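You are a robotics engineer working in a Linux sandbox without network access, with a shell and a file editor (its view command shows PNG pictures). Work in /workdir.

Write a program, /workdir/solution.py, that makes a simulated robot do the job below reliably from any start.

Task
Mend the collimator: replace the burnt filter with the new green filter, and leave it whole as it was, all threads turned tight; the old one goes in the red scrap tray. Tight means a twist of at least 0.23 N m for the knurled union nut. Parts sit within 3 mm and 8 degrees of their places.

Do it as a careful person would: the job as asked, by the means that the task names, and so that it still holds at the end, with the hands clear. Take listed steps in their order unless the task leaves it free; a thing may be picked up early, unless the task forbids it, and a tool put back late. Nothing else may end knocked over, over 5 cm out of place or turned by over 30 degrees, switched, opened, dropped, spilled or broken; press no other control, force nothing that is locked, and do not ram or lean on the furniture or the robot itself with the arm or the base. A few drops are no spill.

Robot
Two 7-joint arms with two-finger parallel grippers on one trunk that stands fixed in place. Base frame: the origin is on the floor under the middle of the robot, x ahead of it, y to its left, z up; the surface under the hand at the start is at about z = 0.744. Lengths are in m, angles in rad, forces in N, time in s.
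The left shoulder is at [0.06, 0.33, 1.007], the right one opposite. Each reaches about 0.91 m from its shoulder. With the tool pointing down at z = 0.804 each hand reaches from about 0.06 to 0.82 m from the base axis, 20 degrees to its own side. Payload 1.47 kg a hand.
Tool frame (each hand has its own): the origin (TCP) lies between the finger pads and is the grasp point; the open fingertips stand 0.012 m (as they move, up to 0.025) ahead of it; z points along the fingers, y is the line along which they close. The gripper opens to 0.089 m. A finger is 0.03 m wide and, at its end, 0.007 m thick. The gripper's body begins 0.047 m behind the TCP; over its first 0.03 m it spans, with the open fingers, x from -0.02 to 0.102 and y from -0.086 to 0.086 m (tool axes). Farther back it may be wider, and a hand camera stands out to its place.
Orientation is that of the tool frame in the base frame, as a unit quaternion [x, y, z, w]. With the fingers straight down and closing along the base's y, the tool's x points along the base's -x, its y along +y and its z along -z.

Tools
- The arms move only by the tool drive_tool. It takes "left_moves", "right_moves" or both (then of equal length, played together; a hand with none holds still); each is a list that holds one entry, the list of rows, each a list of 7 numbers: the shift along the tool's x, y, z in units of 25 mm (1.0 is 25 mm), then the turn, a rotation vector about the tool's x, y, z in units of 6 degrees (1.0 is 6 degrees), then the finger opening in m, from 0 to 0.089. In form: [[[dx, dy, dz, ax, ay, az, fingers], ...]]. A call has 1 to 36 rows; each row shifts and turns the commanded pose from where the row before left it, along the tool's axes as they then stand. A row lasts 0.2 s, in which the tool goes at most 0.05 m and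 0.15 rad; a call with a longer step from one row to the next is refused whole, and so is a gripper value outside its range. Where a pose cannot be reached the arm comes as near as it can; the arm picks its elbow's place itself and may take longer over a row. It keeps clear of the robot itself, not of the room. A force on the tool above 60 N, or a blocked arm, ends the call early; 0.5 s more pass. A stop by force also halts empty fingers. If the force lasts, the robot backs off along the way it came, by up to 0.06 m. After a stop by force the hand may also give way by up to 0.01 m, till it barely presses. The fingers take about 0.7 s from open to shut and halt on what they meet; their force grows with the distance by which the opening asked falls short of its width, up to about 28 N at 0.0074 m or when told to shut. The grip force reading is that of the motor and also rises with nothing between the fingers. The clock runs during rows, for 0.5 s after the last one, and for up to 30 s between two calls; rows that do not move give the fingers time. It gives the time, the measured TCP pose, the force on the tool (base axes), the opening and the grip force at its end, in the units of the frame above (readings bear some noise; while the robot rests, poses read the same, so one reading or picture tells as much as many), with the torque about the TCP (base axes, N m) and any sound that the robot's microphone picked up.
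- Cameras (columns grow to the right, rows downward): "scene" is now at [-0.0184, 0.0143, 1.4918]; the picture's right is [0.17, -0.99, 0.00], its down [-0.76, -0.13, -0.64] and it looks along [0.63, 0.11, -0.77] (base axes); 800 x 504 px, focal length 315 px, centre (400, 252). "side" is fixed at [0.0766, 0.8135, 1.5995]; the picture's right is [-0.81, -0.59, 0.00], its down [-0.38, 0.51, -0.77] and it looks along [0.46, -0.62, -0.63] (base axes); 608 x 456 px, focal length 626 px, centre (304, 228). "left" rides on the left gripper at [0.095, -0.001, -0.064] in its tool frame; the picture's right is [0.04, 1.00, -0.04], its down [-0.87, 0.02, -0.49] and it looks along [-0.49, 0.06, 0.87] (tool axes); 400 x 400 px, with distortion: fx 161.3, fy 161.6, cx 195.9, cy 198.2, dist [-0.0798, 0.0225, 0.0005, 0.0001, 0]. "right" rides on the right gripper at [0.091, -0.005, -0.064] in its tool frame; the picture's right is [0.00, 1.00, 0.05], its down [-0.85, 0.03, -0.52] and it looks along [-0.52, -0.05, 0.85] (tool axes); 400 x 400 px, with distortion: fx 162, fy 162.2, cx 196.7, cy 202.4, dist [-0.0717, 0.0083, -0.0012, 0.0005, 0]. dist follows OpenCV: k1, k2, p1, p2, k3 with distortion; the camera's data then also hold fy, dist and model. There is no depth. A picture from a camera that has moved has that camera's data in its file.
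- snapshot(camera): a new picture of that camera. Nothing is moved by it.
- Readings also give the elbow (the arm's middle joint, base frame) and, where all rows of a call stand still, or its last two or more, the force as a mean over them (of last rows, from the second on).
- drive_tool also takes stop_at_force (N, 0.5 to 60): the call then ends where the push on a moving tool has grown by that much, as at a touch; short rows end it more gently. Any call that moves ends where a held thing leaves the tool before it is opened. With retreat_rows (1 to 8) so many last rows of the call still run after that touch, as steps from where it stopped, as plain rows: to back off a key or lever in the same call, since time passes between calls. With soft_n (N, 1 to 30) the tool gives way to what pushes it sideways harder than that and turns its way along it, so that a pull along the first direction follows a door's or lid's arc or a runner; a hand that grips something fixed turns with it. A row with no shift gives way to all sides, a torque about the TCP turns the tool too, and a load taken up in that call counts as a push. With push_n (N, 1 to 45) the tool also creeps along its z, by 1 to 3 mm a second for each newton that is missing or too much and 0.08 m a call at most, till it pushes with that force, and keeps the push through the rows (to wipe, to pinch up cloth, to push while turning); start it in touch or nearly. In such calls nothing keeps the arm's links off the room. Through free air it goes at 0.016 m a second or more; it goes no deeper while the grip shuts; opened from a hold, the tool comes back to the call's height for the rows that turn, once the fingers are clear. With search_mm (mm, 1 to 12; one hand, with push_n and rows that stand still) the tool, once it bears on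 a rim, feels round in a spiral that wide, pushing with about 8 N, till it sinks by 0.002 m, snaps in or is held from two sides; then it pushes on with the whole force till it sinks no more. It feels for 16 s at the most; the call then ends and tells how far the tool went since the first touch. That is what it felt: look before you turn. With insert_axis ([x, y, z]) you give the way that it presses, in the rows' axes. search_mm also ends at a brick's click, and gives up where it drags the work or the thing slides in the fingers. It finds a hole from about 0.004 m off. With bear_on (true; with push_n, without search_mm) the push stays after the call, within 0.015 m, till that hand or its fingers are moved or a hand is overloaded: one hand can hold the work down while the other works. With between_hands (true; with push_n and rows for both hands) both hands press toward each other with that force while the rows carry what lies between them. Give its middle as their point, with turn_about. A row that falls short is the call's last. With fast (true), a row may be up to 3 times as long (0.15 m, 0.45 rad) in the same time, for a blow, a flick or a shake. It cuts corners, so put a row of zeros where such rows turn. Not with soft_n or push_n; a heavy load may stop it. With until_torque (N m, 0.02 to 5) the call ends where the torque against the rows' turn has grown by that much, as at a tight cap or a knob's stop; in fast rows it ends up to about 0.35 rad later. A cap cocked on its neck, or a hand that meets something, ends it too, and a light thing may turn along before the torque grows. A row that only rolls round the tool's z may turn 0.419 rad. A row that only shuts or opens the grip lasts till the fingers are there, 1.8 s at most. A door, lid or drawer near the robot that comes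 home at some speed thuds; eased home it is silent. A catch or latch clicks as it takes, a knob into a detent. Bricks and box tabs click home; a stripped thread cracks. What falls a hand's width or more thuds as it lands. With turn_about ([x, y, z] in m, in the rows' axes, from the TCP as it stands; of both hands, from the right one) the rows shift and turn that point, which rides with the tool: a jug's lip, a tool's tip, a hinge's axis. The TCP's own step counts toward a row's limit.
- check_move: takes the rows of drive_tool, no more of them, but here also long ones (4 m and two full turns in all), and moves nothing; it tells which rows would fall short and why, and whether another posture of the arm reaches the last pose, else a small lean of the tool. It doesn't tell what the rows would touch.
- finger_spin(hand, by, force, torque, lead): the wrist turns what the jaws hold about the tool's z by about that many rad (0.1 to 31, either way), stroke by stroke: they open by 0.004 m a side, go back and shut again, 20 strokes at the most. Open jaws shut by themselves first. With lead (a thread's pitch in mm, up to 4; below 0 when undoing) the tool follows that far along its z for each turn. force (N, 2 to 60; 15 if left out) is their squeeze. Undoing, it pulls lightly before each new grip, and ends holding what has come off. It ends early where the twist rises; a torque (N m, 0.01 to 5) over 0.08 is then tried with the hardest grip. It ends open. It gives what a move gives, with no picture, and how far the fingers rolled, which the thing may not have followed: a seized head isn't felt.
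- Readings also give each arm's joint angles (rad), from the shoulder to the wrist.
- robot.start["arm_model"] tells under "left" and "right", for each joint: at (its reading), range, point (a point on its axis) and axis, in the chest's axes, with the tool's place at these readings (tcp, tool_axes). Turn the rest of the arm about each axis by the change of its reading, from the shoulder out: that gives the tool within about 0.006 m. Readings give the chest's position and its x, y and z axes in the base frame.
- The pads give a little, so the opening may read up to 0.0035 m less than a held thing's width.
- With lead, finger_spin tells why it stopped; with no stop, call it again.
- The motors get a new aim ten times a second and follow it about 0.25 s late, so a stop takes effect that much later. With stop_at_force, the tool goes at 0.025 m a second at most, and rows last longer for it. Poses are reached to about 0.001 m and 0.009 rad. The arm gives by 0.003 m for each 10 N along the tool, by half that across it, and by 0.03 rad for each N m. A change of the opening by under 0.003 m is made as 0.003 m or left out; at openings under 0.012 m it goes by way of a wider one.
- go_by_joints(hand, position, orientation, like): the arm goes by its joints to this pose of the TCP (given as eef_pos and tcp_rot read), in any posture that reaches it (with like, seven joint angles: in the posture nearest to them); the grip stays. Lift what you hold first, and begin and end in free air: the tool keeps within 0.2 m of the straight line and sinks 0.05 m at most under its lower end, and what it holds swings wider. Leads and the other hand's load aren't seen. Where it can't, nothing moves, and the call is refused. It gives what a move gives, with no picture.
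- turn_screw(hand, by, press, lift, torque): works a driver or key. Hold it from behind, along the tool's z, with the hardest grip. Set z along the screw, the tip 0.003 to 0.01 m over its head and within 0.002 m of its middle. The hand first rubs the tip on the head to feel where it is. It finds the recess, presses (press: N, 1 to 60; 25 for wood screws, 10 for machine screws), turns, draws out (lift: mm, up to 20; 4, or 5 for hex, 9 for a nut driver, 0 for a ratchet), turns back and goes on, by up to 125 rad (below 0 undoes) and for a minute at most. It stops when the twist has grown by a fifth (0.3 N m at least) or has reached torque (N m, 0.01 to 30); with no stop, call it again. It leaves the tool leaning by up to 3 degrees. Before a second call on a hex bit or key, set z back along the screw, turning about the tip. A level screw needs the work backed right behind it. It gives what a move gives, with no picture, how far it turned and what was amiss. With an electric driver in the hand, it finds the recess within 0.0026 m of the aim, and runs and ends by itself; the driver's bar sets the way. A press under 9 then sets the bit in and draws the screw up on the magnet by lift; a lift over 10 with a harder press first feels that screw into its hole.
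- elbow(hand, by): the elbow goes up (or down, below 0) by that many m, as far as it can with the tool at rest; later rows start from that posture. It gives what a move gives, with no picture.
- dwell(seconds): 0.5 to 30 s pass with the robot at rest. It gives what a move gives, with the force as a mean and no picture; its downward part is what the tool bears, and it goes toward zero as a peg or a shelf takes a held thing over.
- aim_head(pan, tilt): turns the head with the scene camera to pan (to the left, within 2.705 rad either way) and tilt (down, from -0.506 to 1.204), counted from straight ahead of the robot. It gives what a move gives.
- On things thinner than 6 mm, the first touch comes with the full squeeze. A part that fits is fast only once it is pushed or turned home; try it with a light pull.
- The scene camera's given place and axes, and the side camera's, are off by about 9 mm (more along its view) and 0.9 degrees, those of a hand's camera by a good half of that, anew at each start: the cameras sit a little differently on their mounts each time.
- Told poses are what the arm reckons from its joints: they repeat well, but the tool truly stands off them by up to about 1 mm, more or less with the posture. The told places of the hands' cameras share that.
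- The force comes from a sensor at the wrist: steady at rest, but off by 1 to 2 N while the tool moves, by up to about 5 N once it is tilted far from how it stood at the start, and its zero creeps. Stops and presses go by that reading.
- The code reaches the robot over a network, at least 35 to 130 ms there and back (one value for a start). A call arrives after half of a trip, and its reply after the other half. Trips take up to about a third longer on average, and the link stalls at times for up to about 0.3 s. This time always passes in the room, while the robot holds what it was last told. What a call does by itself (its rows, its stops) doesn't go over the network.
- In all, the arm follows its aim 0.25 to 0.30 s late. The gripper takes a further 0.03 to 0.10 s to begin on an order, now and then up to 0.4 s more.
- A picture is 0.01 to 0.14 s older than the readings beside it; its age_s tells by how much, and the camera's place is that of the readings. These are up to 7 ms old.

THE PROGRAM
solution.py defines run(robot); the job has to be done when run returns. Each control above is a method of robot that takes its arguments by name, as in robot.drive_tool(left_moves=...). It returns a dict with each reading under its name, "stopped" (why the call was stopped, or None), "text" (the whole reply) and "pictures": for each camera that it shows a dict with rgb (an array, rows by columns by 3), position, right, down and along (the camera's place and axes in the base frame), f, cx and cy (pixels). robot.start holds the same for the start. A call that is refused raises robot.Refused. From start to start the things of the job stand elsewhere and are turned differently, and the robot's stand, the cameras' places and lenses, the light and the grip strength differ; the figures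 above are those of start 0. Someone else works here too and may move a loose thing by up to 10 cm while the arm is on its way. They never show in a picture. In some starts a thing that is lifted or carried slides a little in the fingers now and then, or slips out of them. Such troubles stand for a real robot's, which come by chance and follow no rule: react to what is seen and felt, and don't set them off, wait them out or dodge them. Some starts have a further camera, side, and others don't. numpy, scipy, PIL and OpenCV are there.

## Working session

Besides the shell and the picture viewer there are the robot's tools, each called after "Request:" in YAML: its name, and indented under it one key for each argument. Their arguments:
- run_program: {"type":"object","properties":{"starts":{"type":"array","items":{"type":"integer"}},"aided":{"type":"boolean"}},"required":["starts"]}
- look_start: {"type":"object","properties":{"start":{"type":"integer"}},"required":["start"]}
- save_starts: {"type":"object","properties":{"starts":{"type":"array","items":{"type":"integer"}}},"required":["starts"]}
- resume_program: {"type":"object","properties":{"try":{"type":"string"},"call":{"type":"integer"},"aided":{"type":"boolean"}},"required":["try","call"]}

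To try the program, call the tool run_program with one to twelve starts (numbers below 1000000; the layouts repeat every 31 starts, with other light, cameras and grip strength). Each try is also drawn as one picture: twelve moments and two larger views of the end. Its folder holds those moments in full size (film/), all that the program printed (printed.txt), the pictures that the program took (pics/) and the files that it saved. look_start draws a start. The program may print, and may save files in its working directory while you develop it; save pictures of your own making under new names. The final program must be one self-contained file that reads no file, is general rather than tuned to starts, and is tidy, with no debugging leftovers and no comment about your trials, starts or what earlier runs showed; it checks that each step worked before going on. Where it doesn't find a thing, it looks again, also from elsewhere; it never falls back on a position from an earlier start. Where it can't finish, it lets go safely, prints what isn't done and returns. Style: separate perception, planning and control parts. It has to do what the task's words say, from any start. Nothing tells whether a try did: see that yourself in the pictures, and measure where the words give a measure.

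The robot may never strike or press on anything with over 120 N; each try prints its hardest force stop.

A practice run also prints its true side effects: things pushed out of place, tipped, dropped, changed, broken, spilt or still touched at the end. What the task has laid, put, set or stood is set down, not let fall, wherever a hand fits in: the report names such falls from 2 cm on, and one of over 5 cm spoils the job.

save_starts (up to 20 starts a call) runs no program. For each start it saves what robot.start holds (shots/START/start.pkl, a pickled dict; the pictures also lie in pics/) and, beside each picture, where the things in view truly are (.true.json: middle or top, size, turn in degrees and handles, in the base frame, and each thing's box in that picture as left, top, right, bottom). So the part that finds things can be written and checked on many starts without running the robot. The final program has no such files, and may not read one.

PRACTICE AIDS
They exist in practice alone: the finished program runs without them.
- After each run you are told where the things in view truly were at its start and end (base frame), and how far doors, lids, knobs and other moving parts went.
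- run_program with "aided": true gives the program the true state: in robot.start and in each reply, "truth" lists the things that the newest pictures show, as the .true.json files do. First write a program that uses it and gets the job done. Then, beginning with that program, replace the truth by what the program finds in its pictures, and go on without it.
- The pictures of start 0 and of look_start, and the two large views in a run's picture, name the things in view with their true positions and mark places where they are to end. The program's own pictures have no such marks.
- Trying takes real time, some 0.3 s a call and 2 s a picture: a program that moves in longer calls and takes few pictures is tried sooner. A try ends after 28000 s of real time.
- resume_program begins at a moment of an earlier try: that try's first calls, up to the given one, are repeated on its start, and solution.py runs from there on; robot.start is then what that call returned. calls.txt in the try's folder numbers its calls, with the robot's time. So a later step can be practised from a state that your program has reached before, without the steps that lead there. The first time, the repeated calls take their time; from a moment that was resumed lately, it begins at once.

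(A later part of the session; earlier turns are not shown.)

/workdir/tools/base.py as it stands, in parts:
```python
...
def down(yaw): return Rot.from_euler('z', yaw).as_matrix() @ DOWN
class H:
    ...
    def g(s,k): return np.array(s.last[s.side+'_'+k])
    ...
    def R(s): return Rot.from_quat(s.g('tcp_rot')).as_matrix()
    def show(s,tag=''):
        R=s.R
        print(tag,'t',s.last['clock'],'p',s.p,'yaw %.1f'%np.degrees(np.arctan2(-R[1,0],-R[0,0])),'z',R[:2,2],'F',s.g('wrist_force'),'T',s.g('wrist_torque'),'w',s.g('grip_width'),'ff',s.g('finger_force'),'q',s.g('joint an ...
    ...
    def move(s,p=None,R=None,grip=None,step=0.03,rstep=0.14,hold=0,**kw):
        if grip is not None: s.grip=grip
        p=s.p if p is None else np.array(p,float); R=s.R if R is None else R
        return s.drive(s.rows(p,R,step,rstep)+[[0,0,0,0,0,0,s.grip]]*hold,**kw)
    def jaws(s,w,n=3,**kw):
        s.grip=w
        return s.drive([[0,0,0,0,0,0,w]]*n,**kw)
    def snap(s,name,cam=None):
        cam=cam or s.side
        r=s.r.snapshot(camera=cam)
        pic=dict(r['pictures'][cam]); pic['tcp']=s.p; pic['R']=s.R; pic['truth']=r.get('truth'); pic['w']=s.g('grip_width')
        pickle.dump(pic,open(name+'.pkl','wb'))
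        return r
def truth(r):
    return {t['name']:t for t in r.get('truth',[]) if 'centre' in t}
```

View /workdir/runs/003_start7/film.png

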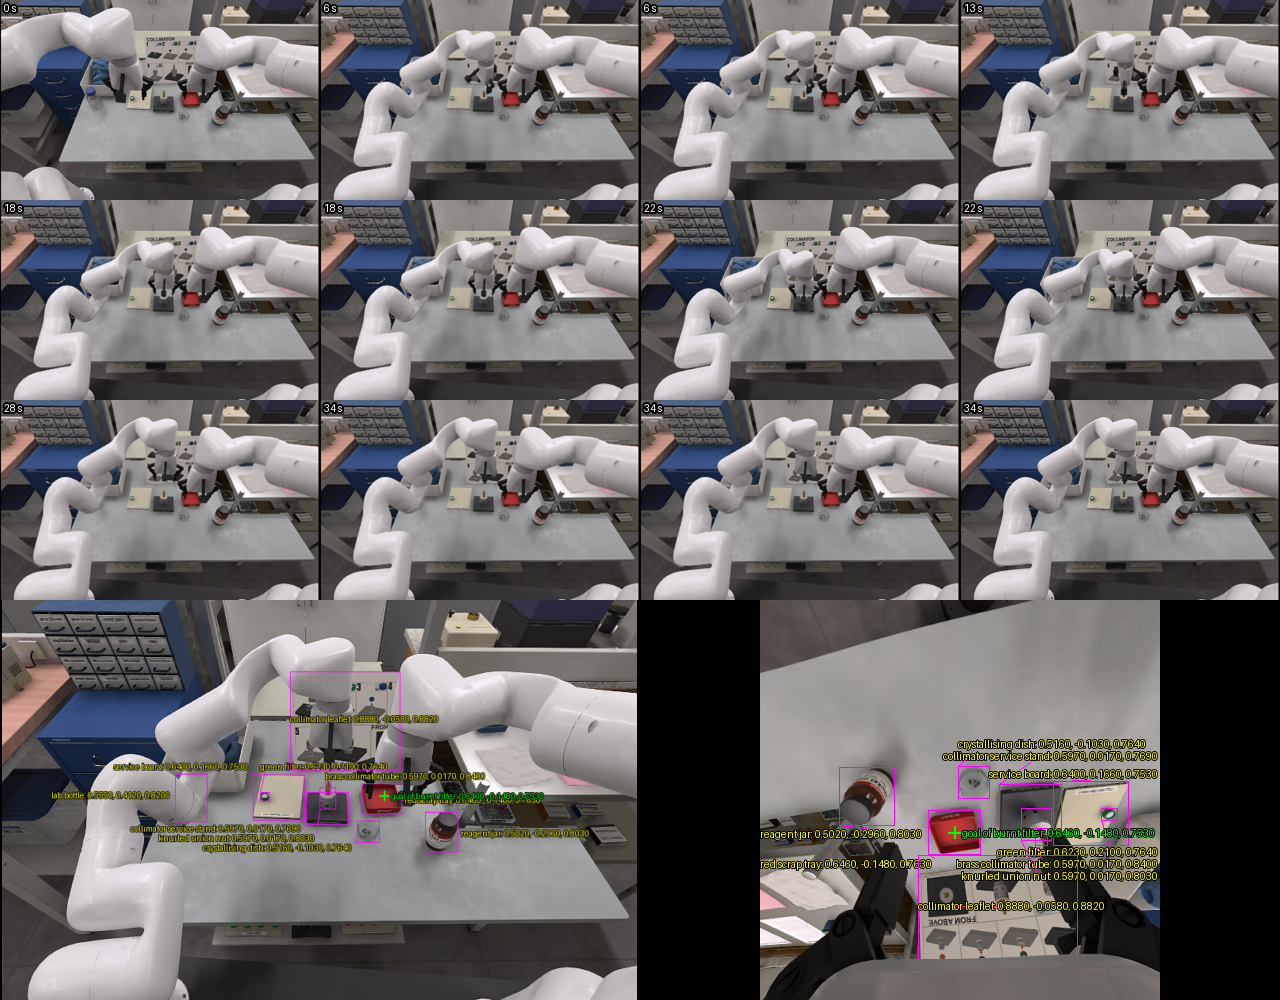

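```bash
cd /workdir; cat > tools/m.py <<'E'
import sys,pickle,numpy as np
from PIL import Image, ImageDraw
# usage: m.py out cols scale [crop=l,t,r,b] files
out,cols,sc=sys.argv[1],int(sys.argv[2]),float(sys.argv[3]); fs=sys.argv[4:]; crop=None
if fs[0].startswith('crop='): crop=tuple(map(int,fs[0][5:].split(','))); fs=fs[1:]
ims=[]
for f in fs:
    im=Image.fromarray(pickle.load(open(f,'rb'))['rgb']) if f.endswith('pkl') else Image.open(f).convert('RGB')
    if crop: im=im.crop(crop)
    im=im.resize((int(im.width*sc),int(im.height*sc)),Image.BICUBIC); ImageDraw.Draw(im).text((3,3),'/'.join(f.split('/')[-3:]),fill=(255,255,0)); ims.append(im)
w=max(i.width for i in ims);h=max(i.height for i in ims)
M=Image.new('RGB',(w*cols,h*((len(ims)+cols-1)//cols)))
for i,im in enumerate(ims): M.paste(im,(i%cols*w,i//cols*h))
M.save('/workdir/tmp/'+out+'.png')
E
cd runs/003_start7; python3 ../../tools/m.py a 3 1.5 a0.pkl b3.pkl c0.pkl c1.pkl d0.pkl w20.pkl; python3 ../../tools/m.py b 3 1.5 crop=130,0,480,330 c1s.pkl ws40.pkl ws20.pkl
```

```text
(no output)
```

View /workdir/tmp/a.png

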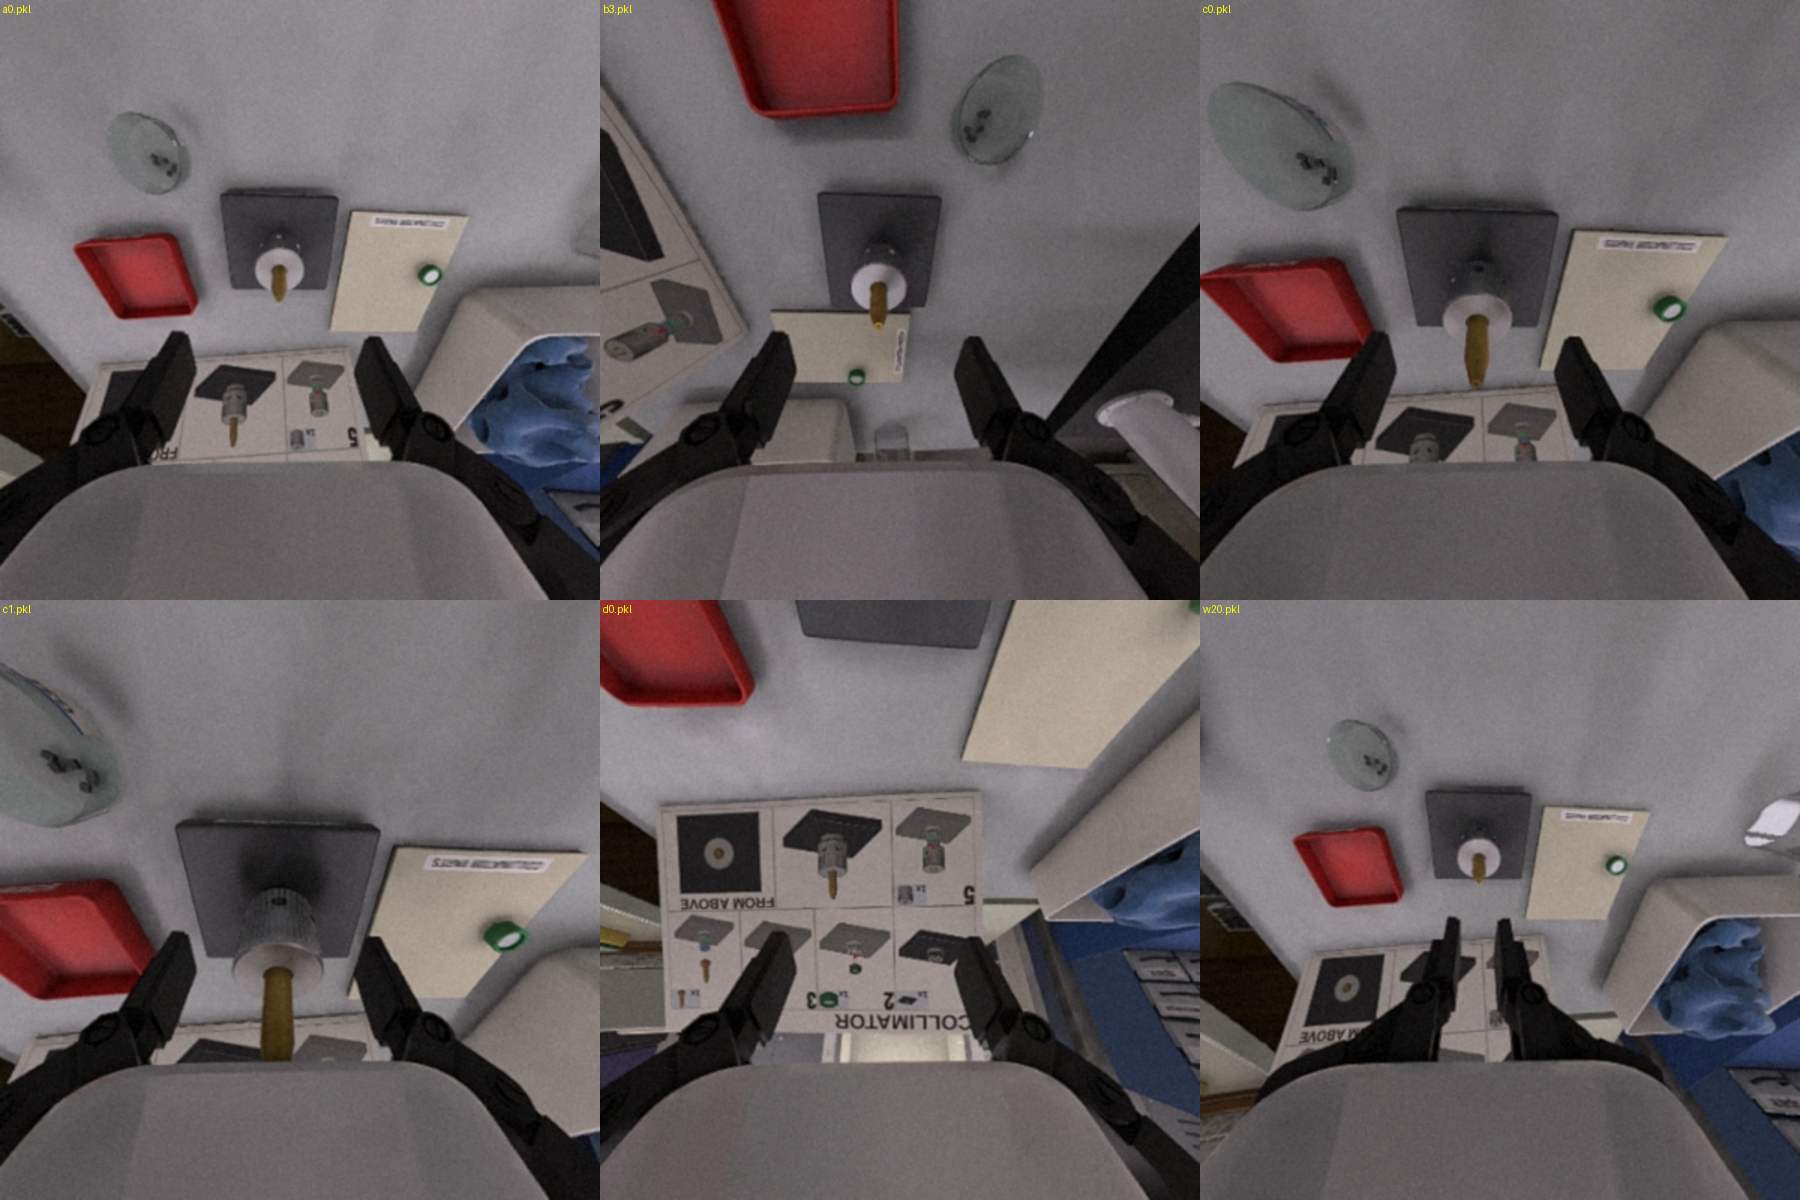

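View /workdir/tmp/b.png

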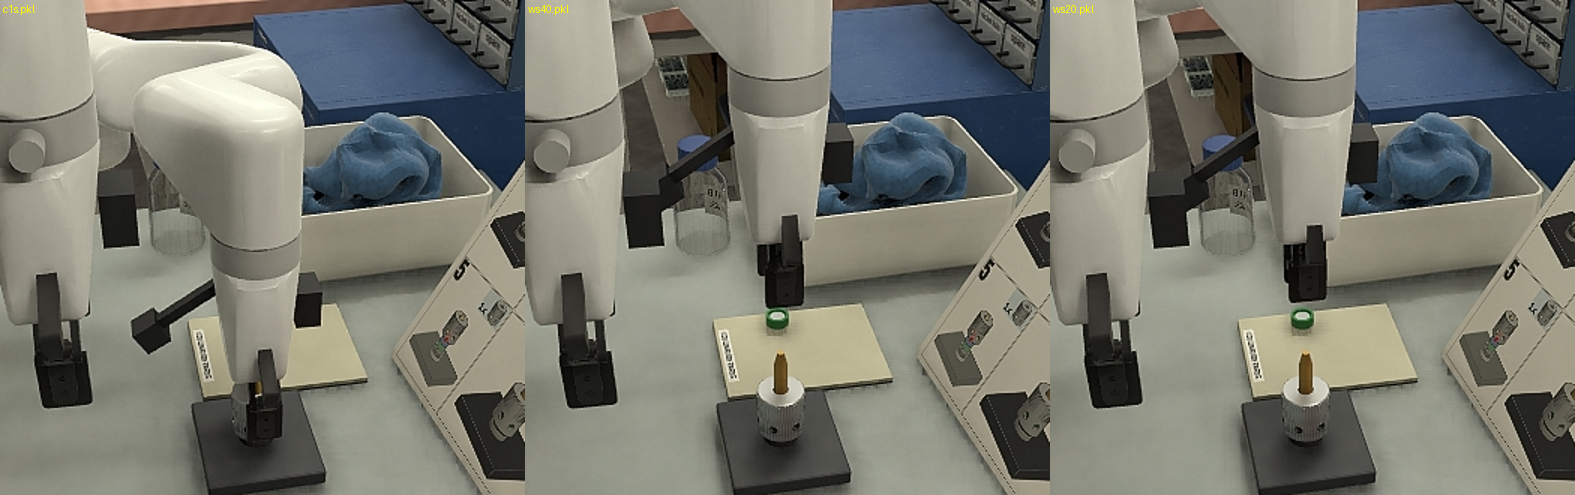

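```bash
cd /workdir; cat > tools/e2.py <<'E'
def tail(r): return ' | '.join(r['text'].split('head pan, tilt')[-1].split('\n')[1:])
def run(robot):
    T=truth(robot.start)
    L=H(robot,'left'); R=H(robot,'right')
    R.move([0.35,-0.35,1.05]); L.last=R.last
    c=np.array(T['knurled union nut']['centre']); top=T['brass collimator tube']['foot_top_z'][1]
    L.move([c[0],c[1],top+0.04],down(np.radians(45)),grip=0.065)
    L.move([c[0],c[1],top-0.043],down(np.radians(45)),step=0.01,stop_at_force=5); L.show()
    L.jaws(0.03); L.show('grip')
    L.jaws(0.06); L.show('open')
    for i in range(10):
        r=robot.finger_spin(hand='left',by=-3.14,force=30,lead=-1.5); L.last=r
        L.show('spin'); print(tail(r)); print([k for k in r if not k.startswith(('left_','right_'))])
        s=L.snap('s%d'%i); t=truth(s); print({k:(v['centre'],v['yaw'],v['tilt']) for k,v in t.items() if 'nut' in k or 'stand' in k})
        if r['stopped'] or L.g('finger_force')>3: break
E
cat tools/base.py tools/e2.py > solution.py
```

```text
(no output)
```

Request:
run_program:
  starts: [7]
  aided: true

```text
start 7: the program ran to its end; ended at 204 s after 21 calls; force stops 0; side effects: the hand isn't clear of tube barrel; picture: runs/004_start7/film.png
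truly, at the start (base frame, m): collimator service stand middle [0.597, 0.017, 0.769], turned -88.0 degrees; green filter middle [0.623, 0.21, 0.764], turned -78.0 degrees; brass collimator tube middle [0.597, 0.017, 0.84], turned -88.0 degrees; knurled union nut middle [0.597, 0.017, 0.803], turned -88.0 degrees; red scrap tray top [0.646, -0.148, 0.753], turned 97.0 degrees; crystallising dish middle [0.516, -0.103, 0.764], turned -131.0 degrees; reagent jar middle [0.502, -0.296, 0.803], turned -116.0 degrees; red scrap tray middle [0.646, -0.148, 0.763], turned -83.0 degrees; lab bottle middle [0.555, 0.412, 0.82], turned 119.0 degrees; service board middle [0.64, 0.166, 0.753], turned -89.0 degrees
truly, at the end (base frame, m): collimator service stand middle [0.59, 0.023, 0.769], turned -72.0 degrees; green filter middle [0.623, 0.211, 0.764], turned -79.0 degrees; brass collimator tube middle [0.591, 0.023, 0.84], turned -73.0 degrees; knurled union nut middle [0.59, 0.023, 0.809], turned 108.0 degrees; red scrap tray top [0.646, -0.148, 0.753], turned 97.0 degrees; crystallising dish middle [0.516, -0.103, 0.764], turned -131.0 degrees; service board middle [0.64, 0.167, 0.753], turned -89.0 degrees; red scrap tray middle [0.646, -0.148, 0.763], turned -83.0 degrees; collimator leaflet middle [0.888, -0.058, 0.882], turned -82.0 degrees; reagent jar middle [0.502, -0.296, 0.803], turned -116.0 degrees; lab bottle middle [0.555, 0.412, 0.82], turned 119.0 degrees; laundry basket middle [0.783, 0.412, 0.798], turned -176.0 degrees; lint-free cloth middle [0.716, -0.524, 0.86], its own corners [[0.816, -0.58, 0.86], [0.773, -0.429, 0.861], [0.622, -0.469, 0.862], [0.664, -0.62, 0.86]], 100% lying open
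, 0.017, 0.806], 93.0, 0)}
spin t 103.2 p [0.596  0.0169 0.8299] yaw -135.7 z [ 0.0089 -0.0007] F [-0.2 -0.2  0.1] T [ 0.03 -0.02 -0.01] w 0.0651 ff 0.0 q [ 0.778  0.67  -0.319  1.534  0.234  0.967  1.164] stop None
fingers rolled: -3.142 | strokes: 3
['stopped', 'text', 'clock', 'chest position', 'chest axes', 'head pan, tilt', 'fingers rolled', 'strokes', 'truth', 'pictures']
{'collimator service stand': ([0.597, 0.017, 0.769], -88.0, 0), 'knurled union nut': ([0.597, 0.017, 0.806], -87.0, 0)}
spin t 124.2 p [0.5964 0.0172 0.8311] yaw -135.4 z [0.0148 0.0061] F [-0.1  0.2  0.1] T [-0.03 -0.02 -0.01] w 0.066 ff 0.0 q [ 0.735  0.66  -0.26   1.536  0.176  0.96   1.204] stop None
fingers rolled: -3.142 | strokes: 3
['stopped', 'text', 'clock', 'chest position', 'chest axes', 'head pan, tilt', 'fingers rolled', 'strokes', 'truth', 'pictures']
{'collimator service stand': ([0.597, 0.017, 0.769], -88.0, 0), 'knurled union nut': ([0.597, 0.017, 0.807], 93.0, 0)}
spin t 145.2 p [0.5963 0.0167 0.8317] yaw -135.4 z [0.008  0.0227] F [-0.1  0.3  0. ] T [-0.03  0.   -0.01] w 0.0651 ff 0.0 q [ 0.702  0.665 -0.216  1.515  0.133  0.983  1.234] stop None
fingers rolled: -3.142 | strokes: 3
['stopped', 'text', 'clock', 'chest position', 'chest axes', 'head pan, tilt', 'fingers rolled', 'strokes', 'truth', 'pictures']
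{'collimator service stand': ([0.597, 0.017, 0.769], -88.0, 0), 'knurled union nut': ([0.597, 0.017, 0.808], -87.0, 0)}
spin t 167.1 p [0.5964 0.0164 0.8337] yaw -135.4 z [0.0019 0.0375] F [-0.1  0.2 -0.1] T [-0.02  0.   -0.01] w 0.0651 ff 0.1 q [ 0.681  0.67  -0.185  1.492  0.096  1.009  1.264] stop None
fingers rolled: -3.142 | strokes: 3
['stopped', 'text', 'clock', 'chest position', 'chest axes', 'head pan, tilt', 'fingers rolled', 'strokes', 'truth', 'pictures']
{'collimator service stand': ([0.597, 0.017, 0.769], -88.0, 0), 'knurled union nut': ([0.597, 0.017, 0.809], 94.0, 0)}
spin t 203.5 p [0.5965 0.0214 0.8347] yaw 174.2 z [0.0032 0.0239] F [0.  0.2 0.2] T [-0.03  0.02 -0.01] w 0.066 ff 0.1 q [ 0.522  0.646  0.009  1.517 -0.033  0.99   0.445] stop it turns too hard, or the strokes slip, at about 0.89 N m
fingers rolled: -1.78 | strokes: 5 | stopped: it turns too hard, or the strokes slip, at about 0.89 N m
['stopped', 'text', 'clock', 'chest position', 'chest axes', 'head pan, tilt', 'fingers rolled', 'strokes', 'truth', 'pictures']
{'collimator service stand': ([0.59, 0.023, 0.769], -72.0, 0), 'knurled union nut': ([0.59, 0.023, 0.809], 108.0, 0)}
```

```bash
cd /workdir; cat $(ls -d runs/* | tail -1)/printed.txt
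```

```text
 t 10.1 p [0.5961 0.0164 0.8264] yaw 45.0 z [0. 0.] F [-0.1  0.  -0.1] T [ 0.   -0.01 -0.01] w 0.0649 ff 0.1 q [ 0.681  0.667 -0.194  1.525  0.147  0.965 -1.915] stop None
grip t 12.5 p [0.5964 0.0171 0.8271] yaw 44.9 z [-0.0034  0.0029] F [-0.3  0.3  2.1] T [ 0.08  0.08 -0.01] w 0.0439 ff 27.7 q [ 0.679  0.667 -0.194  1.522  0.145  0.97  -1.915] stop None
open t 13.9 p [0.5964 0.0169 0.826 ] yaw 45.0 z [-0.0034  0.0029] F [ 0.  -0.1  0.1] T [ 0.01  0.   -0.01] w 0.0605 ff 0.0 q [ 0.679  0.668 -0.194  1.522  0.145  0.967 -1.915] stop None
spin t 33.4 p [0.5963 0.0171 0.8267] yaw -135.7 z [-0.0026  0.0011] F [0.  0.2 0.1] T [-0.03  0.    0.  ] w 0.066 ff 0.1 q [ 1.019  0.775 -0.663  1.501  0.522  1.049  1.004] stop None
fingers rolled: -3.142 | strokes: 3
['stopped', 'text', 'clock', 'chest position', 'chest axes', 'head pan, tilt', 'fingers rolled', 'strokes', 'truth', 'pictures']
{'collimator service stand': ([0.597, 0.017, 0.769], -88.0, 0), 'knurled union nut': ([0.597, 0.017, 0.804], 92.0, 0)}
spin t 56.5 p [0.5962 0.0168 0.8278] yaw -135.8 z [-0.0011 -0.0026] F [-0.1  0.   0.1] T [ 0.   -0.02 -0.01] w 0.0651 ff 0.0 q [ 0.916  0.724 -0.513  1.511  0.396  1.012  1.068] stop None
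fingers rolled: -3.142 | strokes: 3
['stopped', 'text', 'clock', 'chest position', 'chest axes', 'head pan, tilt', 'fingers rolled', 'strokes', 'truth', 'pictures']
{'collimator service stand': ([0.597, 0.017, 0.769], -88.0, 0), 'knurled union nut': ([0.597, 0.017, 0.805], -88.0, 0)}
spin t 79.8 p [0.5962 0.0171 0.8289] yaw -135.8 z [ 0.0008 -0.0019] F [ 0.  -0.4  0.1] T [ 0.05  0.01 -0.01] w 0.0651 ff 0.1 q [ 0.836  0.691 -0.401  1.522  0.304  0.988  1.121] stop None
fingers rolled: -3.142 | strokes: 3
['stopped', 'text', 'clock', 'chest position', 'chest axes', 'head pan, tilt', 'fingers rolled', 'strokes', 'truth', 'pictures']
{'collimator service stand': ([0.597, 0.017, 0.769], -88.0, 0), 'knurled union nut': ([0.597, 0.017, 0.806], 93.0, 0)}
spin t 103.2 p [0.596  0.0169 0.8299] yaw -135.7 z [ 0.0089 -0.0007] F [-0.2 -0.2  0.1] T [ 0.03 -0.02 -0.01] w 0.0651 ff 0.0 q [ 0.778  0.67  -0.319  1.534  0.234  0.967  1.164] stop None
fingers rolled: -3.142 | strokes: 3
['stopped', 'text', 'clock', 'chest position', 'chest axes', 'head pan, tilt', 'fingers rolled', 'strokes', 'truth', 'pictures']
{'collimator service stand': ([0.597, 0.017, 0.769], -88.0, 0), 'knurled union nut': ([0.597, 0.017, 0.806], -87.0, 0)}
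spin t 124.2 p [0.5964 0.0172 0.8311] yaw -135.4 z [0.0148 0.0061] F [-0.1  0.2  0.1] T [-0.03 -0.02 -0.01] w 0.066 ff 0.0 q [ 0.735  0.66  -0.26   1.536  0.176  0.96   1.204] stop None
fingers rolled: -3.142 | strokes: 3
['stopped', 'text', 'clock', 'chest position', 'chest axes', 'head pan, tilt', 'fingers rolled', 'strokes', 'truth', 'pictures']
{'collimator service stand': ([0.597, 0.017, 0.769], -88.0, 0), 'knurled union nut': ([0.597, 0.017, 0.807], 93.0, 0)}
spin t 145.2 p [0.5963 0.0167 0.8317] yaw -135.4 z [0.008  0.0227] F [-0.1  0.3  0. ] T [-0.03  0.   -0.01] w 0.0651 ff 0.0 q [ 0.702  0.665 -0.216  1.515  0.133  0.983  1.234] stop None
fingers rolled: -3.142 | strokes: 3
['stopped', 'text', 'clock', 'chest position', 'chest axes', 'head pan, tilt', 'fingers rolled', 'strokes', 'truth', 'pictures']
{'collimator service stand': ([0.597, 0.017, 0.769], -88.0, 0), 'knurled union nut': ([0.597, 0.017, 0.808], -87.0, 0)}
spin t 167.1 p [0.5964 0.0164 0.8337] yaw -135.4 z [0.0019 0.0375] F [-0.1  0.2 -0.1] T [-0.02  0.   -0.01] w 0.0651 ff 0.1 q [ 0.681  0.67  -0.185  1.492  0.096  1.009  1.264] stop None
fingers rolled: -3.142 | strokes: 3
['stopped', 'text', 'clock', 'chest position', 'chest axes', 'head pan, tilt', 'fingers rolled', 'strokes', 'truth', 'pictures']
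{'collimator service stand': ([0.597, 0.017, 0.769], -88.0, 0), 'knurled union nut': ([0.597, 0.017, 0.809], 94.0, 0)}
spin t 203.5 p [0.5965 0.0214 0.8347] yaw 174.2 z [0.0032 0.0239] F [0.  0.2 0.2] T [-0.03  0.02 -0.01] w 0.066 ff 0.1 q [ 0.522  0.646  0.009  1.517 -0.033  0.99   0.445] stop it turns too hard, or the strokes slip, at about 0.89 N m
fingers rolled: -1.78 | strokes: 5 | stopped: it turns too hard, or the strokes slip, at about 0.89 N m
['stopped', 'text', 'clock', 'chest position', 'chest axes', 'head pan, tilt', 'fingers rolled', 'strokes', 'truth', 'pictures']
{'collimator service stand': ([0.59, 0.023, 0.769], -72.0, 0), 'knurled union nut': ([0.59, 0.023, 0.809], 108.0, 0)}
```

```bash
cd /workdir; cat > tools/base.py <<'E'
import numpy as np, pickle, json, time
from scipy.spatial.transform import Rotation as Rot
np.set_printoptions(precision=4, suppress=True, linewidth=200)
DOWN = np.diag([-1., 1., -1.])
def down(yaw): return Rot.from_euler('z', yaw).as_matrix() @ DOWN
T0=time.time()
def tail(r): return ' | '.join(r['text'].split('head pan, tilt')[-1].split('\n')[1:])
class H:
    def __init__(s, robot, side):
        s.r=robot; s.side=side; s.last=robot.start; s.grip=robot.start[side+'_grip_width']; s.grip=min(s.grip,0.089)
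        s.cp=s.p; s.cR=s.R
    def g(s,k): return np.array(s.last[s.side+'_'+k])
    @property
    def p(s): return s.g('eef_pos')
    @property
    def R(s): return Rot.from_quat(s.g('tcp_rot')).as_matrix()
    @property
    def yaw(s): return np.arctan2(-s.cR[1,0],-s.cR[0,0])
    def show(s,tag=''):
        R=s.R
        print(tag,'t',s.last['clock'],'rt %.0f'%(time.time()-T0),'p',s.p,'e',np.round((s.p-s.cp)*1e3,1),'yaw %.1f'%np.degrees(np.arctan2(-R[1,0],-R[0,0])),'z',np.round(R[:2,2]*1e3),'F',s.g('wrist_force'),'T',s.g('wrist_torque'),'w',s.g('grip_width'),'ff',s.g('finger_force'),'q',s.g('joint angles')[[2,6]],tail(s.last)[:90])
    def rows(s,p,R,step=0.03,rstep=0.14,n=None):
        p0,R0=s.cp,s.cR
        rv=Rot.from_matrix(R0.T@R).as_rotvec()
        n=n or max(1,int(np.ceil(max(np.linalg.norm(p-p0)/step,np.linalg.norm(rv)/rstep))))
        out=[]
        for i in range(n):
            Ri=R0@Rot.from_rotvec(rv*i/n).as_matrix()
            out.append([*(Ri.T@(p-p0)/n/0.025),*(np.degrees(rv)/n/6),s.grip])
        return out
    def drive(s,rows,**kw):
        rows=[[float(x) for x in r] for r in rows]
        for i in range(0,len(rows),36):
            s.last=s.r.drive_tool(**{s.side+'_moves':[rows[i:i+36]]},**kw)
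            p0=s.cp
            for r in rows[i:i+36]:
                s.cp=s.cp+s.cR@np.array(r[:3])*0.025; s.cR=s.cR@Rot.from_rotvec(np.radians(np.array(r[3:6])*6)).as_matrix()
            if s.last['stopped']:
                d=s.cp-p0; n=np.linalg.norm(d)
                if n>1e-6: d/=n; s.cp=p0+d*((s.p-p0)@d)
                a=Rot.from_matrix(s.cR.T@s.R).as_rotvec()[2]
                if abs(a)>0.02: s.cR=s.cR@Rot.from_euler('z',a).as_matrix()
                break
        return s.last
    def move(s,p=None,R=None,grip=None,step=0.04,rstep=0.14,hold=0,**kw):
        if grip is not None: s.grip=grip
        p=s.cp if p is None else np.array(p,float); R=s.cR if R is None else R
        return s.drive(s.rows(p,R,step,rstep)+[[0,0,0,0,0,0,s.grip]]*hold,**kw)
    def up(s,dz,**kw): return s.move(s.cp+[0,0,dz],**kw)
    def roll(s,a,dz=0,rstep=0.4,**kw):
        n=int(np.ceil(abs(a)/rstep))
        return s.drive([[0,0,-dz/n/0.025,0,0,-np.degrees(a)/6/n,s.grip]]*n,**kw)
    def jaws(s,w,n=1,**kw):
        s.grip=w
        return s.drive([[0,0,0,0,0,0,w]]*n,**kw)
    def snap(s,name,cam=None):
        cam=cam or s.side
        r=s.r.snapshot(camera=cam)
        pic=dict(r['pictures'][cam]); pic['tcp']=s.p; pic['R']=s.R; pic['truth']=r.get('truth'); pic['w']=s.g('grip_width')
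        pickle.dump(pic,open(name+'.pkl','wb'))
        return truth(r)
def truth(r):
    return {t['name']:t for t in r.get('truth',[]) if 'centre' in t}
def pt(T):
    for k,v in T.items():
        if not any(x in k for x in ('dish','jar','bottle','tray','board','leaflet','cloth','basket','shirt','ball')): print('     ',k,v['centre'],v.get('size'),v.get('yaw'),v.get('tilt'),v.get('foot_top_z'))
E
cat > tools/e3.py <<'E'
def run(robot):
    T=truth(robot.start)
    L=H(robot,'left'); R=H(robot,'right')
    R.move([0.35,-0.35,1.05]); R.show('R')
    c=np.array(T['knurled union nut']['centre']); top=T['brass collimator tube']['foot_top_z'][1]
    L.move([c[0],c[1],top+0.04],down(0),grip=0.06); L.show()
    L.move([c[0],c[1],top-0.043],step=0.02); L.show()
    for kw in ({},{'fast':True}):
        try: print(robot.check_move(left_moves=[[[0,0,0.01,0,0,-3.8,0.06]]*3])['text'][-300:])
        except robot.Refused as e: print('ref',e)
    fast={}
    try: L.roll(0.8,0.0002); L.show('roll with dz')
    except robot.Refused as e: print('ref',e); fast={'fast':True}
    for i in range(7):
        L.roll(-2.7-L.g('joint angles')[6]); L.show('back')
        L.jaws(0.03,2); L.show('grip')
        for k in range(3):
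            L.roll(1.8,0.0015*1.8/6.283,until_torque=0.6,**fast); L.show('  turn')
            if L.last['stopped']: break
        L.up(0.002,hold=2); L.show('pull')
        if i>=2: pt(L.snap('s%d'%i))
        if L.g('wrist_force')[2]>-3: 
            L.up(0.003,hold=2); L.show('pull2')
            if L.g('wrist_force')[2]>-3: break
            L.up(-0.003)
        L.up(-0.002); L.jaws(0.056); L.show('open')
    else: return
    L.up(0.1,step=0.01); L.show('lift'); pt(L.snap('l0')); L.snap('l0s','side')
E
cat tools/base.py tools/e3.py > solution.py
```

```text
(no output)
```

Request:
run_program:
  starts: [7]
  aided: true

```text
start 7: the program ran to its end; ended at 74 s after 53 calls; force stops 0; side effects: tube nut is still touched; picture: runs/005_start7/film.png
truly, at the start (base frame, m): collimator service stand middle [0.597, 0.017, 0.769], turned -88.0 degrees; green filter middle [0.623, 0.21, 0.764], turned -78.0 degrees; brass collimator tube middle [0.597, 0.017, 0.84], turned -88.0 degrees; knurled union nut middle [0.597, 0.017, 0.803], turned -88.0 degrees; red scrap tray top [0.646, -0.148, 0.753], turned 97.0 degrees; crystallising dish middle [0.516, -0.103, 0.764], turned -131.0 degrees; reagent jar middle [0.502, -0.296, 0.803], turned -116.0 degrees; red scrap tray middle [0.646, -0.148, 0.763], turned -83.0 degrees; lab bottle middle [0.555, 0.412, 0.82], turned 119.0 degrees; service board middle [0.64, 0.166, 0.753], turned -89.0 degrees
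truly, at the end (base frame, m): collimator service stand middle [0.597, 0.017, 0.769], turned -88.0 degrees; green filter middle [0.623, 0.21, 0.764], turned -78.0 degrees; blue pinhole disc middle [0.597, 0.016, 0.805], turned -88.0 degrees; brass collimator tube middle [0.597, 0.016, 0.84], turned -88.0 degrees; knurled union nut middle [0.598, 0.016, 0.915], turned 22.0 degrees; burnt filter middle [0.597, 0.017, 0.793], turned -88.0 degrees; red scrap tray top [0.646, -0.148, 0.753], turned 97.0 degrees; crystallising dish middle [0.516, -0.103, 0.764], turned -131.0 degrees; service board middle [0.64, 0.166, 0.753], turned -89.0 degrees; red scrap tray middle [0.646, -0.148, 0.763], turned -83.0 degrees; reagent jar middle [0.502, -0.296, 0.803], turned -116.0 degrees; collimator leaflet middle [0.888, -0.058, 0.882], turned -82.0 degrees; lab bottle middle [0.555, 0.412, 0.82], turned 119.0 degrees; lint-free cloth middle [0.716, -0.524, 0.86], its own corners [[0.816, -0.58, 0.86], [0.773, -0.429, 0.861], [0.622, -0.469, 0.862], [0.664, -0.62, 0.86]], 100% lying open
be [0.597, 0.017, 0.84] [0.026, 0.026, 0.061] -88.0 0 [0.809, 0.87]
      knurled union nut [0.597, 0.017, 0.809] [0.045, 0.045, 0.046] 69.0 0 [0.786, 0.832]
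open t 59.3 rt 135 p [0.5969 0.016  0.8338] e [-0.1 -1.   1.4] yaw -26.6 z [ 1. -4.] F [0.1 0.  0.1] T [0.   0.01 0.  ] w 0.0557 ff 0.1 q [-1.147  2.705] 
back t 62.7 rt 138 p [0.5974 0.0158 0.8335] e [ 0.4 -1.2  1.1] yaw 23.4 z [0. 0.] F [ 0.3 -0.1 -0.2] T [0.02 0.05 0.01] w 0.0557 ff 0.1 q [-0.291 -2.33 ] 
grip t 63.9 rt 141 p [0.5973 0.0172 0.8337] e [0.3 0.2 1.3] yaw 23.5 z [-3.  4.] F [-0.6  2.1  0.5] T [0.12 0.07 0.  ] w 0.0439 ff 28.1 q [-0.293 -2.328] 
  turn t 65.6 rt 148 p [0.5965 0.0173 0.8335] e [-0.5  0.3  0.7] yaw 127.0 z [-5.  3.] F [-2.3  3.1  1.1] T [0.16 0.06 0.  ] w 0.0439 ff 28.2 q [-0.616 -0.667] 
  turn t 67.2 rt 154 p [0.5968 0.0171 0.8338] e [-0.2  0.1  0.6] yaw -129.8 z [-3.  1.] F [-0.2  3.  -0.7] T [ 0.17 -0.01  0.  ] w 0.0437 ff 28.0 q [-0.915  1.   ] 
  turn t 68.8 rt 160 p [0.5966 0.017  0.8338] e [-0.4 -0.   0.2] yaw -26.7 z [-6.  1.] F [-2.7  3.2 -0.5] T [ 0.22  0.14 -0.01] w 0.0437 ff 27.6 q [-1.152  2.705] 
pull t 70.0 rt 164 p [0.5963 0.017  0.8351] e [-0.7 -0.  -0.5] yaw -26.7 z [-6.  1.] F [-2.2  3.2 -1.3] T [ 0.19  0.14 -0.02] w 0.0437 ff 28.2 q [-1.154  2.705] 
      collimator service stand [0.597, 0.017, 0.769] [0.121, 0.111, 0.039] -88.0 0 [0.749, 0.788]
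      green filter [0.623, 0.21, 0.764] [0.026, 0.026, 0.015] -78.0 0 [0.757, 0.772]
      brass collimator tube [0.597, 0.017, 0.84] [0.026, 0.026, 0.061] -88.0 0 [0.809, 0.87]
      knurled union nut [0.597, 0.017, 0.81] [0.045, 0.045, 0.046] 22.0 1 [0.787, 0.834]
pull2 t 71.3 rt 168 p [0.5971 0.0163 0.8397] e [ 0.1 -0.7  1.1] yaw -27.1 z [-3. -5.] F [ 0.  -0.2 -0.8] T [0.02 0.   0.  ] w 0.0437 ff 28.2 q [-1.155  2.698] 
lift t 73.9 rt 173 p [0.5975 0.0167 0.9403] e [ 0.5 -0.3  1.7] yaw -27.1 z [-1. -4.] F [ 0.   0.  -0.6] T [0.01 0.01 0.  ] w 0.0437 ff 28.0 q [-1.241  2.756] 
      collimator service stand [0.597, 0.017, 0.769] [0.121, 0.111, 0.039] -88.0 0 [0.749, 0.788]
      green filter [0.623, 0.21, 0.764] [0.026, 0.026, 0.015] -78.0 0 [0.757, 0.772]
      blue pinhole disc [0.597, 0.016, 0.805] [0.026, 0.026, 0.015] -88.0 0 [0.797, 0.813]
      brass collimator tube [0.597, 0.016, 0.84] [0.026, 0.026, 0.061] -88.0 0 [0.809, 0.87]
      knurled union nut [0.598, 0.016, 0.915] [0.045, 0.045, 0.046] 22.0 1 [0.891, 0.939]
      burnt filter [0.597, 0.017, 0.793] [0.026, 0.026, 0.015] -88.0 0 [0.785, 0.8]
```

```bash
cd /workdir; head -c 5000 $(ls -d runs/* | tail -1)/printed.txt
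```

```text
R t 2.2 rt 2 p [ 0.3494 -0.3503  1.0504] e [-0.6 -0.3  0.4] yaw -0.0 z [0. 0.] F [0.  0.3 0. ] T [-0.04  0.    0.  ] w 0.0888 ff 0.1 q [-0.421 -2.902] 
 t 5.2 rt 5 p [0.5975 0.0164 0.9114] e [ 0.5 -0.6  1.4] yaw -0.2 z [-2.  4.] F [ 0.  -0.2  0.2] T [ 0.03  0.01 -0.01] w 0.06 ff 0.1 q [-0.182 -2.677] 
 t 7.6 rt 7 p [0.5971 0.0165 0.827 ] e [ 0.1 -0.5  0. ] yaw -0.2 z [-2.  4.] F [ 0.3 -0.1  0.1] T [ 0.02  0.04 -0.01] w 0.06 ff 0.1 q [-0.187 -2.697] 
every row is in reach
every row is in reach
roll with dz t 8.7 rt 8 p [0.5969 0.0167 0.8269] e [-0.1 -0.3 -0.3] yaw 46.1 z [-3.  1.] F [-0.1  0.  -0.2] T [ 0.   -0.01 -0.01] w 0.06 ff 0.1 q [-0.344 -1.963] 
back t 9.7 rt 9 p [0.5969 0.0161 0.8273] e [-0.1 -0.9  0.1] yaw 3.6 z [-0.  4.] F [-0.3  0.  -0.1] T [ 0.   -0.04  0.  ] w 0.06 ff 0.0 q [-0.178 -2.627] 
grip t 10.9 rt 12 p [0.5971 0.0169 0.8275] e [ 0.1 -0.1  0.3] yaw 3.6 z [-0.  4.] F [-0.6  1.9  0.6] T [ 0.02  0.   -0.04] w 0.0444 ff 28.3 q [-0.18  -2.627] 
  turn t 12.5 rt 19 p [0.5961 0.0177 0.8281] e [-0.9  0.7  0.5] yaw 107.0 z [-3.  2.] F [-3.3  3.5  1.6] T [-0.01 -0.06 -0.05] w 0.0444 ff 28.1 q [-0.518 -0.977] 
  turn t 14.1 rt 26 p [0.5959 0.0165 0.8284] e [-1.1 -0.5  0.3] yaw -149.9 z [-1.  4.] F [-2.8  3.8  1.2] T [-0.04 -0.06 -0.04] w 0.0444 ff 28.1 q [-0.846  0.675] 
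  turn t 15.7 rt 32 p [0.5967 0.0167 0.8288] e [-0.3 -0.3  0.3] yaw -46.9 z [-1.  3.] F [-0.2  0.9  0.1] T [0.03 0.   0.02] w 0.0444 ff 27.6 q [-1.101  2.368] 
pull t 16.9 rt 35 p [0.5967 0.0167 0.8288] e [-0.3 -0.3 -1.7] yaw -47.1 z [-1.  3.] F [ 1.   0.  -4.8] T [ 0.01 -0.06  0.03] w 0.0444 ff 28.4 q [-1.1    2.367] 
open t 18.8 rt 38 p [0.5967 0.0166 0.829 ] e [-0.3 -0.4  0.5] yaw -47.1 z [-1.  3.] F [ 0.  -0.1  0.1] T [ 0.02  0.   -0.01] w 0.0557 ff 0.0 q [-1.1    2.365] 
back t 22.0 rt 41 p [0.5977 0.0163 0.8294] e [ 0.7 -0.7  0.9] yaw 22.6 z [-2.  2.] F [-0.5  0.   0.1] T [-0.01 -0.07 -0.01] w 0.0557 ff 0.1 q [-0.271 -2.337] 
grip t 23.4 rt 44 p [0.5972 0.017  0.8293] e [ 0.2 -0.   0.8] yaw 22.7 z [-3.  4.] F [-1.7  2.1  1.2] T [0.07 0.05 0.01] w 0.0444 ff 27.9 q [-0.272 -2.335] 
  turn t 25.0 rt 48 p [0.5961 0.0176 0.8299] e [-0.9  0.6  1. ] yaw 126.3 z [-4.  2.] F [-4.4  2.6  1.7] T [ 0.01 -0.03 -0.04] w 0.0444 ff 27.8 q [-0.585 -0.672] 
  turn t 26.8 rt 54 p [0.596  0.0164 0.8302] e [-1.  -0.6  0.9] yaw -130.8 z [-4. -2.] F [-3.1  1.3  0.9] T [-0.01 -0.03 -0.03] w 0.0444 ff 27.9 q [-0.902  0.984] 
  turn t 28.4 rt 58 p [0.5968 0.0168 0.8306] e [-0.2 -0.2  0.8] yaw -27.7 z [2. 1.] F [-0.7  0.6  0.1] T [-0.01  0.   -0.03] w 0.0444 ff 27.3 q [-1.145  2.688] 
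pull t 29.6 rt 61 p [0.5968 0.0168 0.8306] e [-0.2 -0.2 -1.2] yaw -27.7 z [2. 1.] F [ 1.  -0.1 -4.9] T [-0.03 -0.04  0.04] w 0.0444 ff 27.5 q [-1.143  2.688] 
open t 31.4 rt 65 p [0.5969 0.0168 0.8308] e [-0.1 -0.2  1. ] yaw -27.7 z [2. 1.] F [-0.1  0.   0. ] T [ 0.   -0.03  0.  ] w 0.0557 ff 0.1 q [-1.143  2.688] 
back t 34.8 rt 67 p [0.5979 0.0164 0.8305] e [ 0.9 -0.6  0.7] yaw 23.2 z [4. 3.] F [-0.1  0.   0. ] T [ 0.   -0.02  0.01] w 0.0557 ff 0.0 q [-0.278 -2.328] 
grip t 36.0 rt 70 p [0.5966 0.0168 0.8305] e [-0.4 -0.2  0.7] yaw 23.9 z [2. 2.] F [-1.8  2.   0.9] T [0.07 0.02 0.  ] w 0.0444 ff 28.1 q [-0.283 -2.316] 
  turn t 37.6 rt 76 p [0.5964 0.0169 0.8309] e [-0.6 -0.1  0.7] yaw 126.7 z [-2.  5.] F [-3.5  2.3  1.9] T [ 0.   -0.01 -0.04] w 0.0444 ff 28.2 q [-0.616 -0.672] 
  turn t 39.2 rt 81 p [0.5965 0.0169 0.8315] e [-0.5 -0.1  0.9] yaw -130.3 z [-3.  3.] F [-3.5  2.7  1.7] T [ 0.01 -0.05 -0.04] w 0.0444 ff 27.8 q [-0.911  0.993] 
  turn t 40.8 rt 85 p [0.5966 0.0171 0.8319] e [-0.4  0.1  0.8] yaw -27.1 z [-2.  0.] F [-3.7  2.4  1. ] T [-0.01 -0.03 -0.04] w 0.0444 ff 28.2 q [-1.15   2.697] 
pull t 42.0 rt 90 p [0.5966 0.0171 0.8319] e [-0.4  0.1 -1.2] yaw -27.1 z [-2.  0.] F [-2.5  2.2 -2.1] T [-0.08 -0.09 -0.04] w 0.0444 ff 28.0 q [-1.15   2.697] 
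      collimator service stand [0.597, 0.017, 0.769] [0.121, 0.111, 0.039] -88.0 0 [0.749, 0.788]
      green filter [0.623, 0.21, 0.764] [0.026, 0.026, 0.015] -78.0 0 [0.757, 0.772]
      brass collimator tube [0.597, 0.017, 0.84] [0.026, 0.026, 0.061] -88.0 0 [0.809, 0.87]
      knurled union nut [0.597, 0.017, 0.807] [0.045, 0.045, 0.046] 120.0 0 [0.784, 0.83]
pull2 t 43.3 rt 94 p [0.5966 0.0171 0.8319] e [-0.4  0.1 -4.2] yaw -27.1 z [-4.  1.] F [-1.4  2.2 -9.2] T [-0.08 -0.11 -0.02] w 0.0444 ff 27.7 q [-1.148  2.697] 
open t 46.8 rt 103 p [0.5966 0.017  0.832 ] e [-0.4 -0.   0.9] yaw -27.1 z [-2. -1.] F [ 0.  -0.2 -0.1] T [0.03 0.   0.  ] w 0.0557 ff 0.1 q [-1.147  2.697] 
back t 50.2 rt 106 p [0.5972 0.016  0.8316] e [ 0.2 -1.   0.5] yaw 23.5 z [2. 2.] F [ 0.  -0.1  0. ] T [0.03 0.   0.  ] w 0.0557 ff 0.1 q [-0.281 -2.32 ] 
grip t 51.4 rt 109 p [0.5967 0.0169 0.8319] e [-0.3 -0.1  0.8] yaw 23.8 z [-1.  6.] F [-2.   2.   1.6] T [0.11 0.06 0.  ] w 0.0439 ff 28.3 q [-0.283 -2.318] 
  turn t 53.0 rt 114 p [0.5962 0.0175 0.8325] e [-0.8  0.5  1. ] yaw 126.9 z [-4.  2.] F [-4.3  2.9  1.4] T [ 0.01 -0.05 -0.05] w 0.043
```

```bash
cd /workdir; cat > tools/e4.py <<'E'
def run(robot):
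    L=H(robot,'left'); L.grip=0.03; R=H(robot,'right')
    L.cR=down(np.radians(-27))
    c=np.array([0.597,0.0168]); zb=0.757
    L.roll(np.radians(-243)); L.show()
    def look(n,z):
        L.move([c[0],c[1],z+0.03],down(np.radians(90)),grip=0.089); pt(L.snap(n+'a'))
        Rt=down(np.radians(90))@Rot.from_euler('y',-0.35).as_matrix()
        L.move([c[0],c[1]+0.04,z+0.035],Rt); L.snap(n+'b'); L.snap(n+'s','side')
        L.move([c[0],c[1],z+0.04],down(np.radians(90)),grip=0.045)
    def put(x,y,z,w):
        L.move([x,y,L.cp[2]]); L.move([x,y,z+0.006],step=0.03); L.move([x,y,z-0.006],step=0.002,stop_at_force=3); L.show('put'); L.jaws(w); L.up(0.08)
    put(0.69,0.12,0.9403-0.892+zb,0.06)
    L.move([0.69,0.12,0.92])
    look('t',0.87)
    L.move([c[0],c[1],0.85],grip=0.089); L.snap('tc')
    L.move([c[0],c[1],0.855],grip=0.03); L.jaws(0,2); L.show('tube'); L.snap('tg')
    L.up(0.05,step=0.005); L.show(); pt(L.snap('th'))
    put(0.60,0.12,0.855-0.809+zb,0.03); pt(L.snap('tp'))
    look('b',0.813)
    L.move([c[0],c[1],0.828]); L.jaws(0.01,2); L.show('blue'); L.snap('bg');  L.snap('bgs','side')
    L.up(0.08,step=0.005); L.show(); pt(L.snap('bh'))
    put(0.69,0.21,0.828-0.797+zb,0.045); pt(L.snap('bp'))
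    L.move([0.69,0.21,0.9]);L.move([c[0],c[1],0.9])
    look('f',0.80)
    L.move([c[0],c[1],0.816]); L.jaws(0.01,2); L.show('burnt'); L.snap('fg')
    L.up(0.05,step=0.005); L.show(); pt(L.snap('fh'))
    put(0.646,-0.148,0.816-0.785+0.753,0.04); pt(L.snap('fp'))
    look('s',0.788)
    L.move([c[0],c[1],0.9])
    c=np.array([0.623,0.21]); L.move([c[0],c[1],0.9]); L.move([c[0],c[1],0.81],grip=0.06); pt(L.snap('ga'))
E
cat tools/base.py tools/e4.py > solution.py
```

```text
(no output)
```

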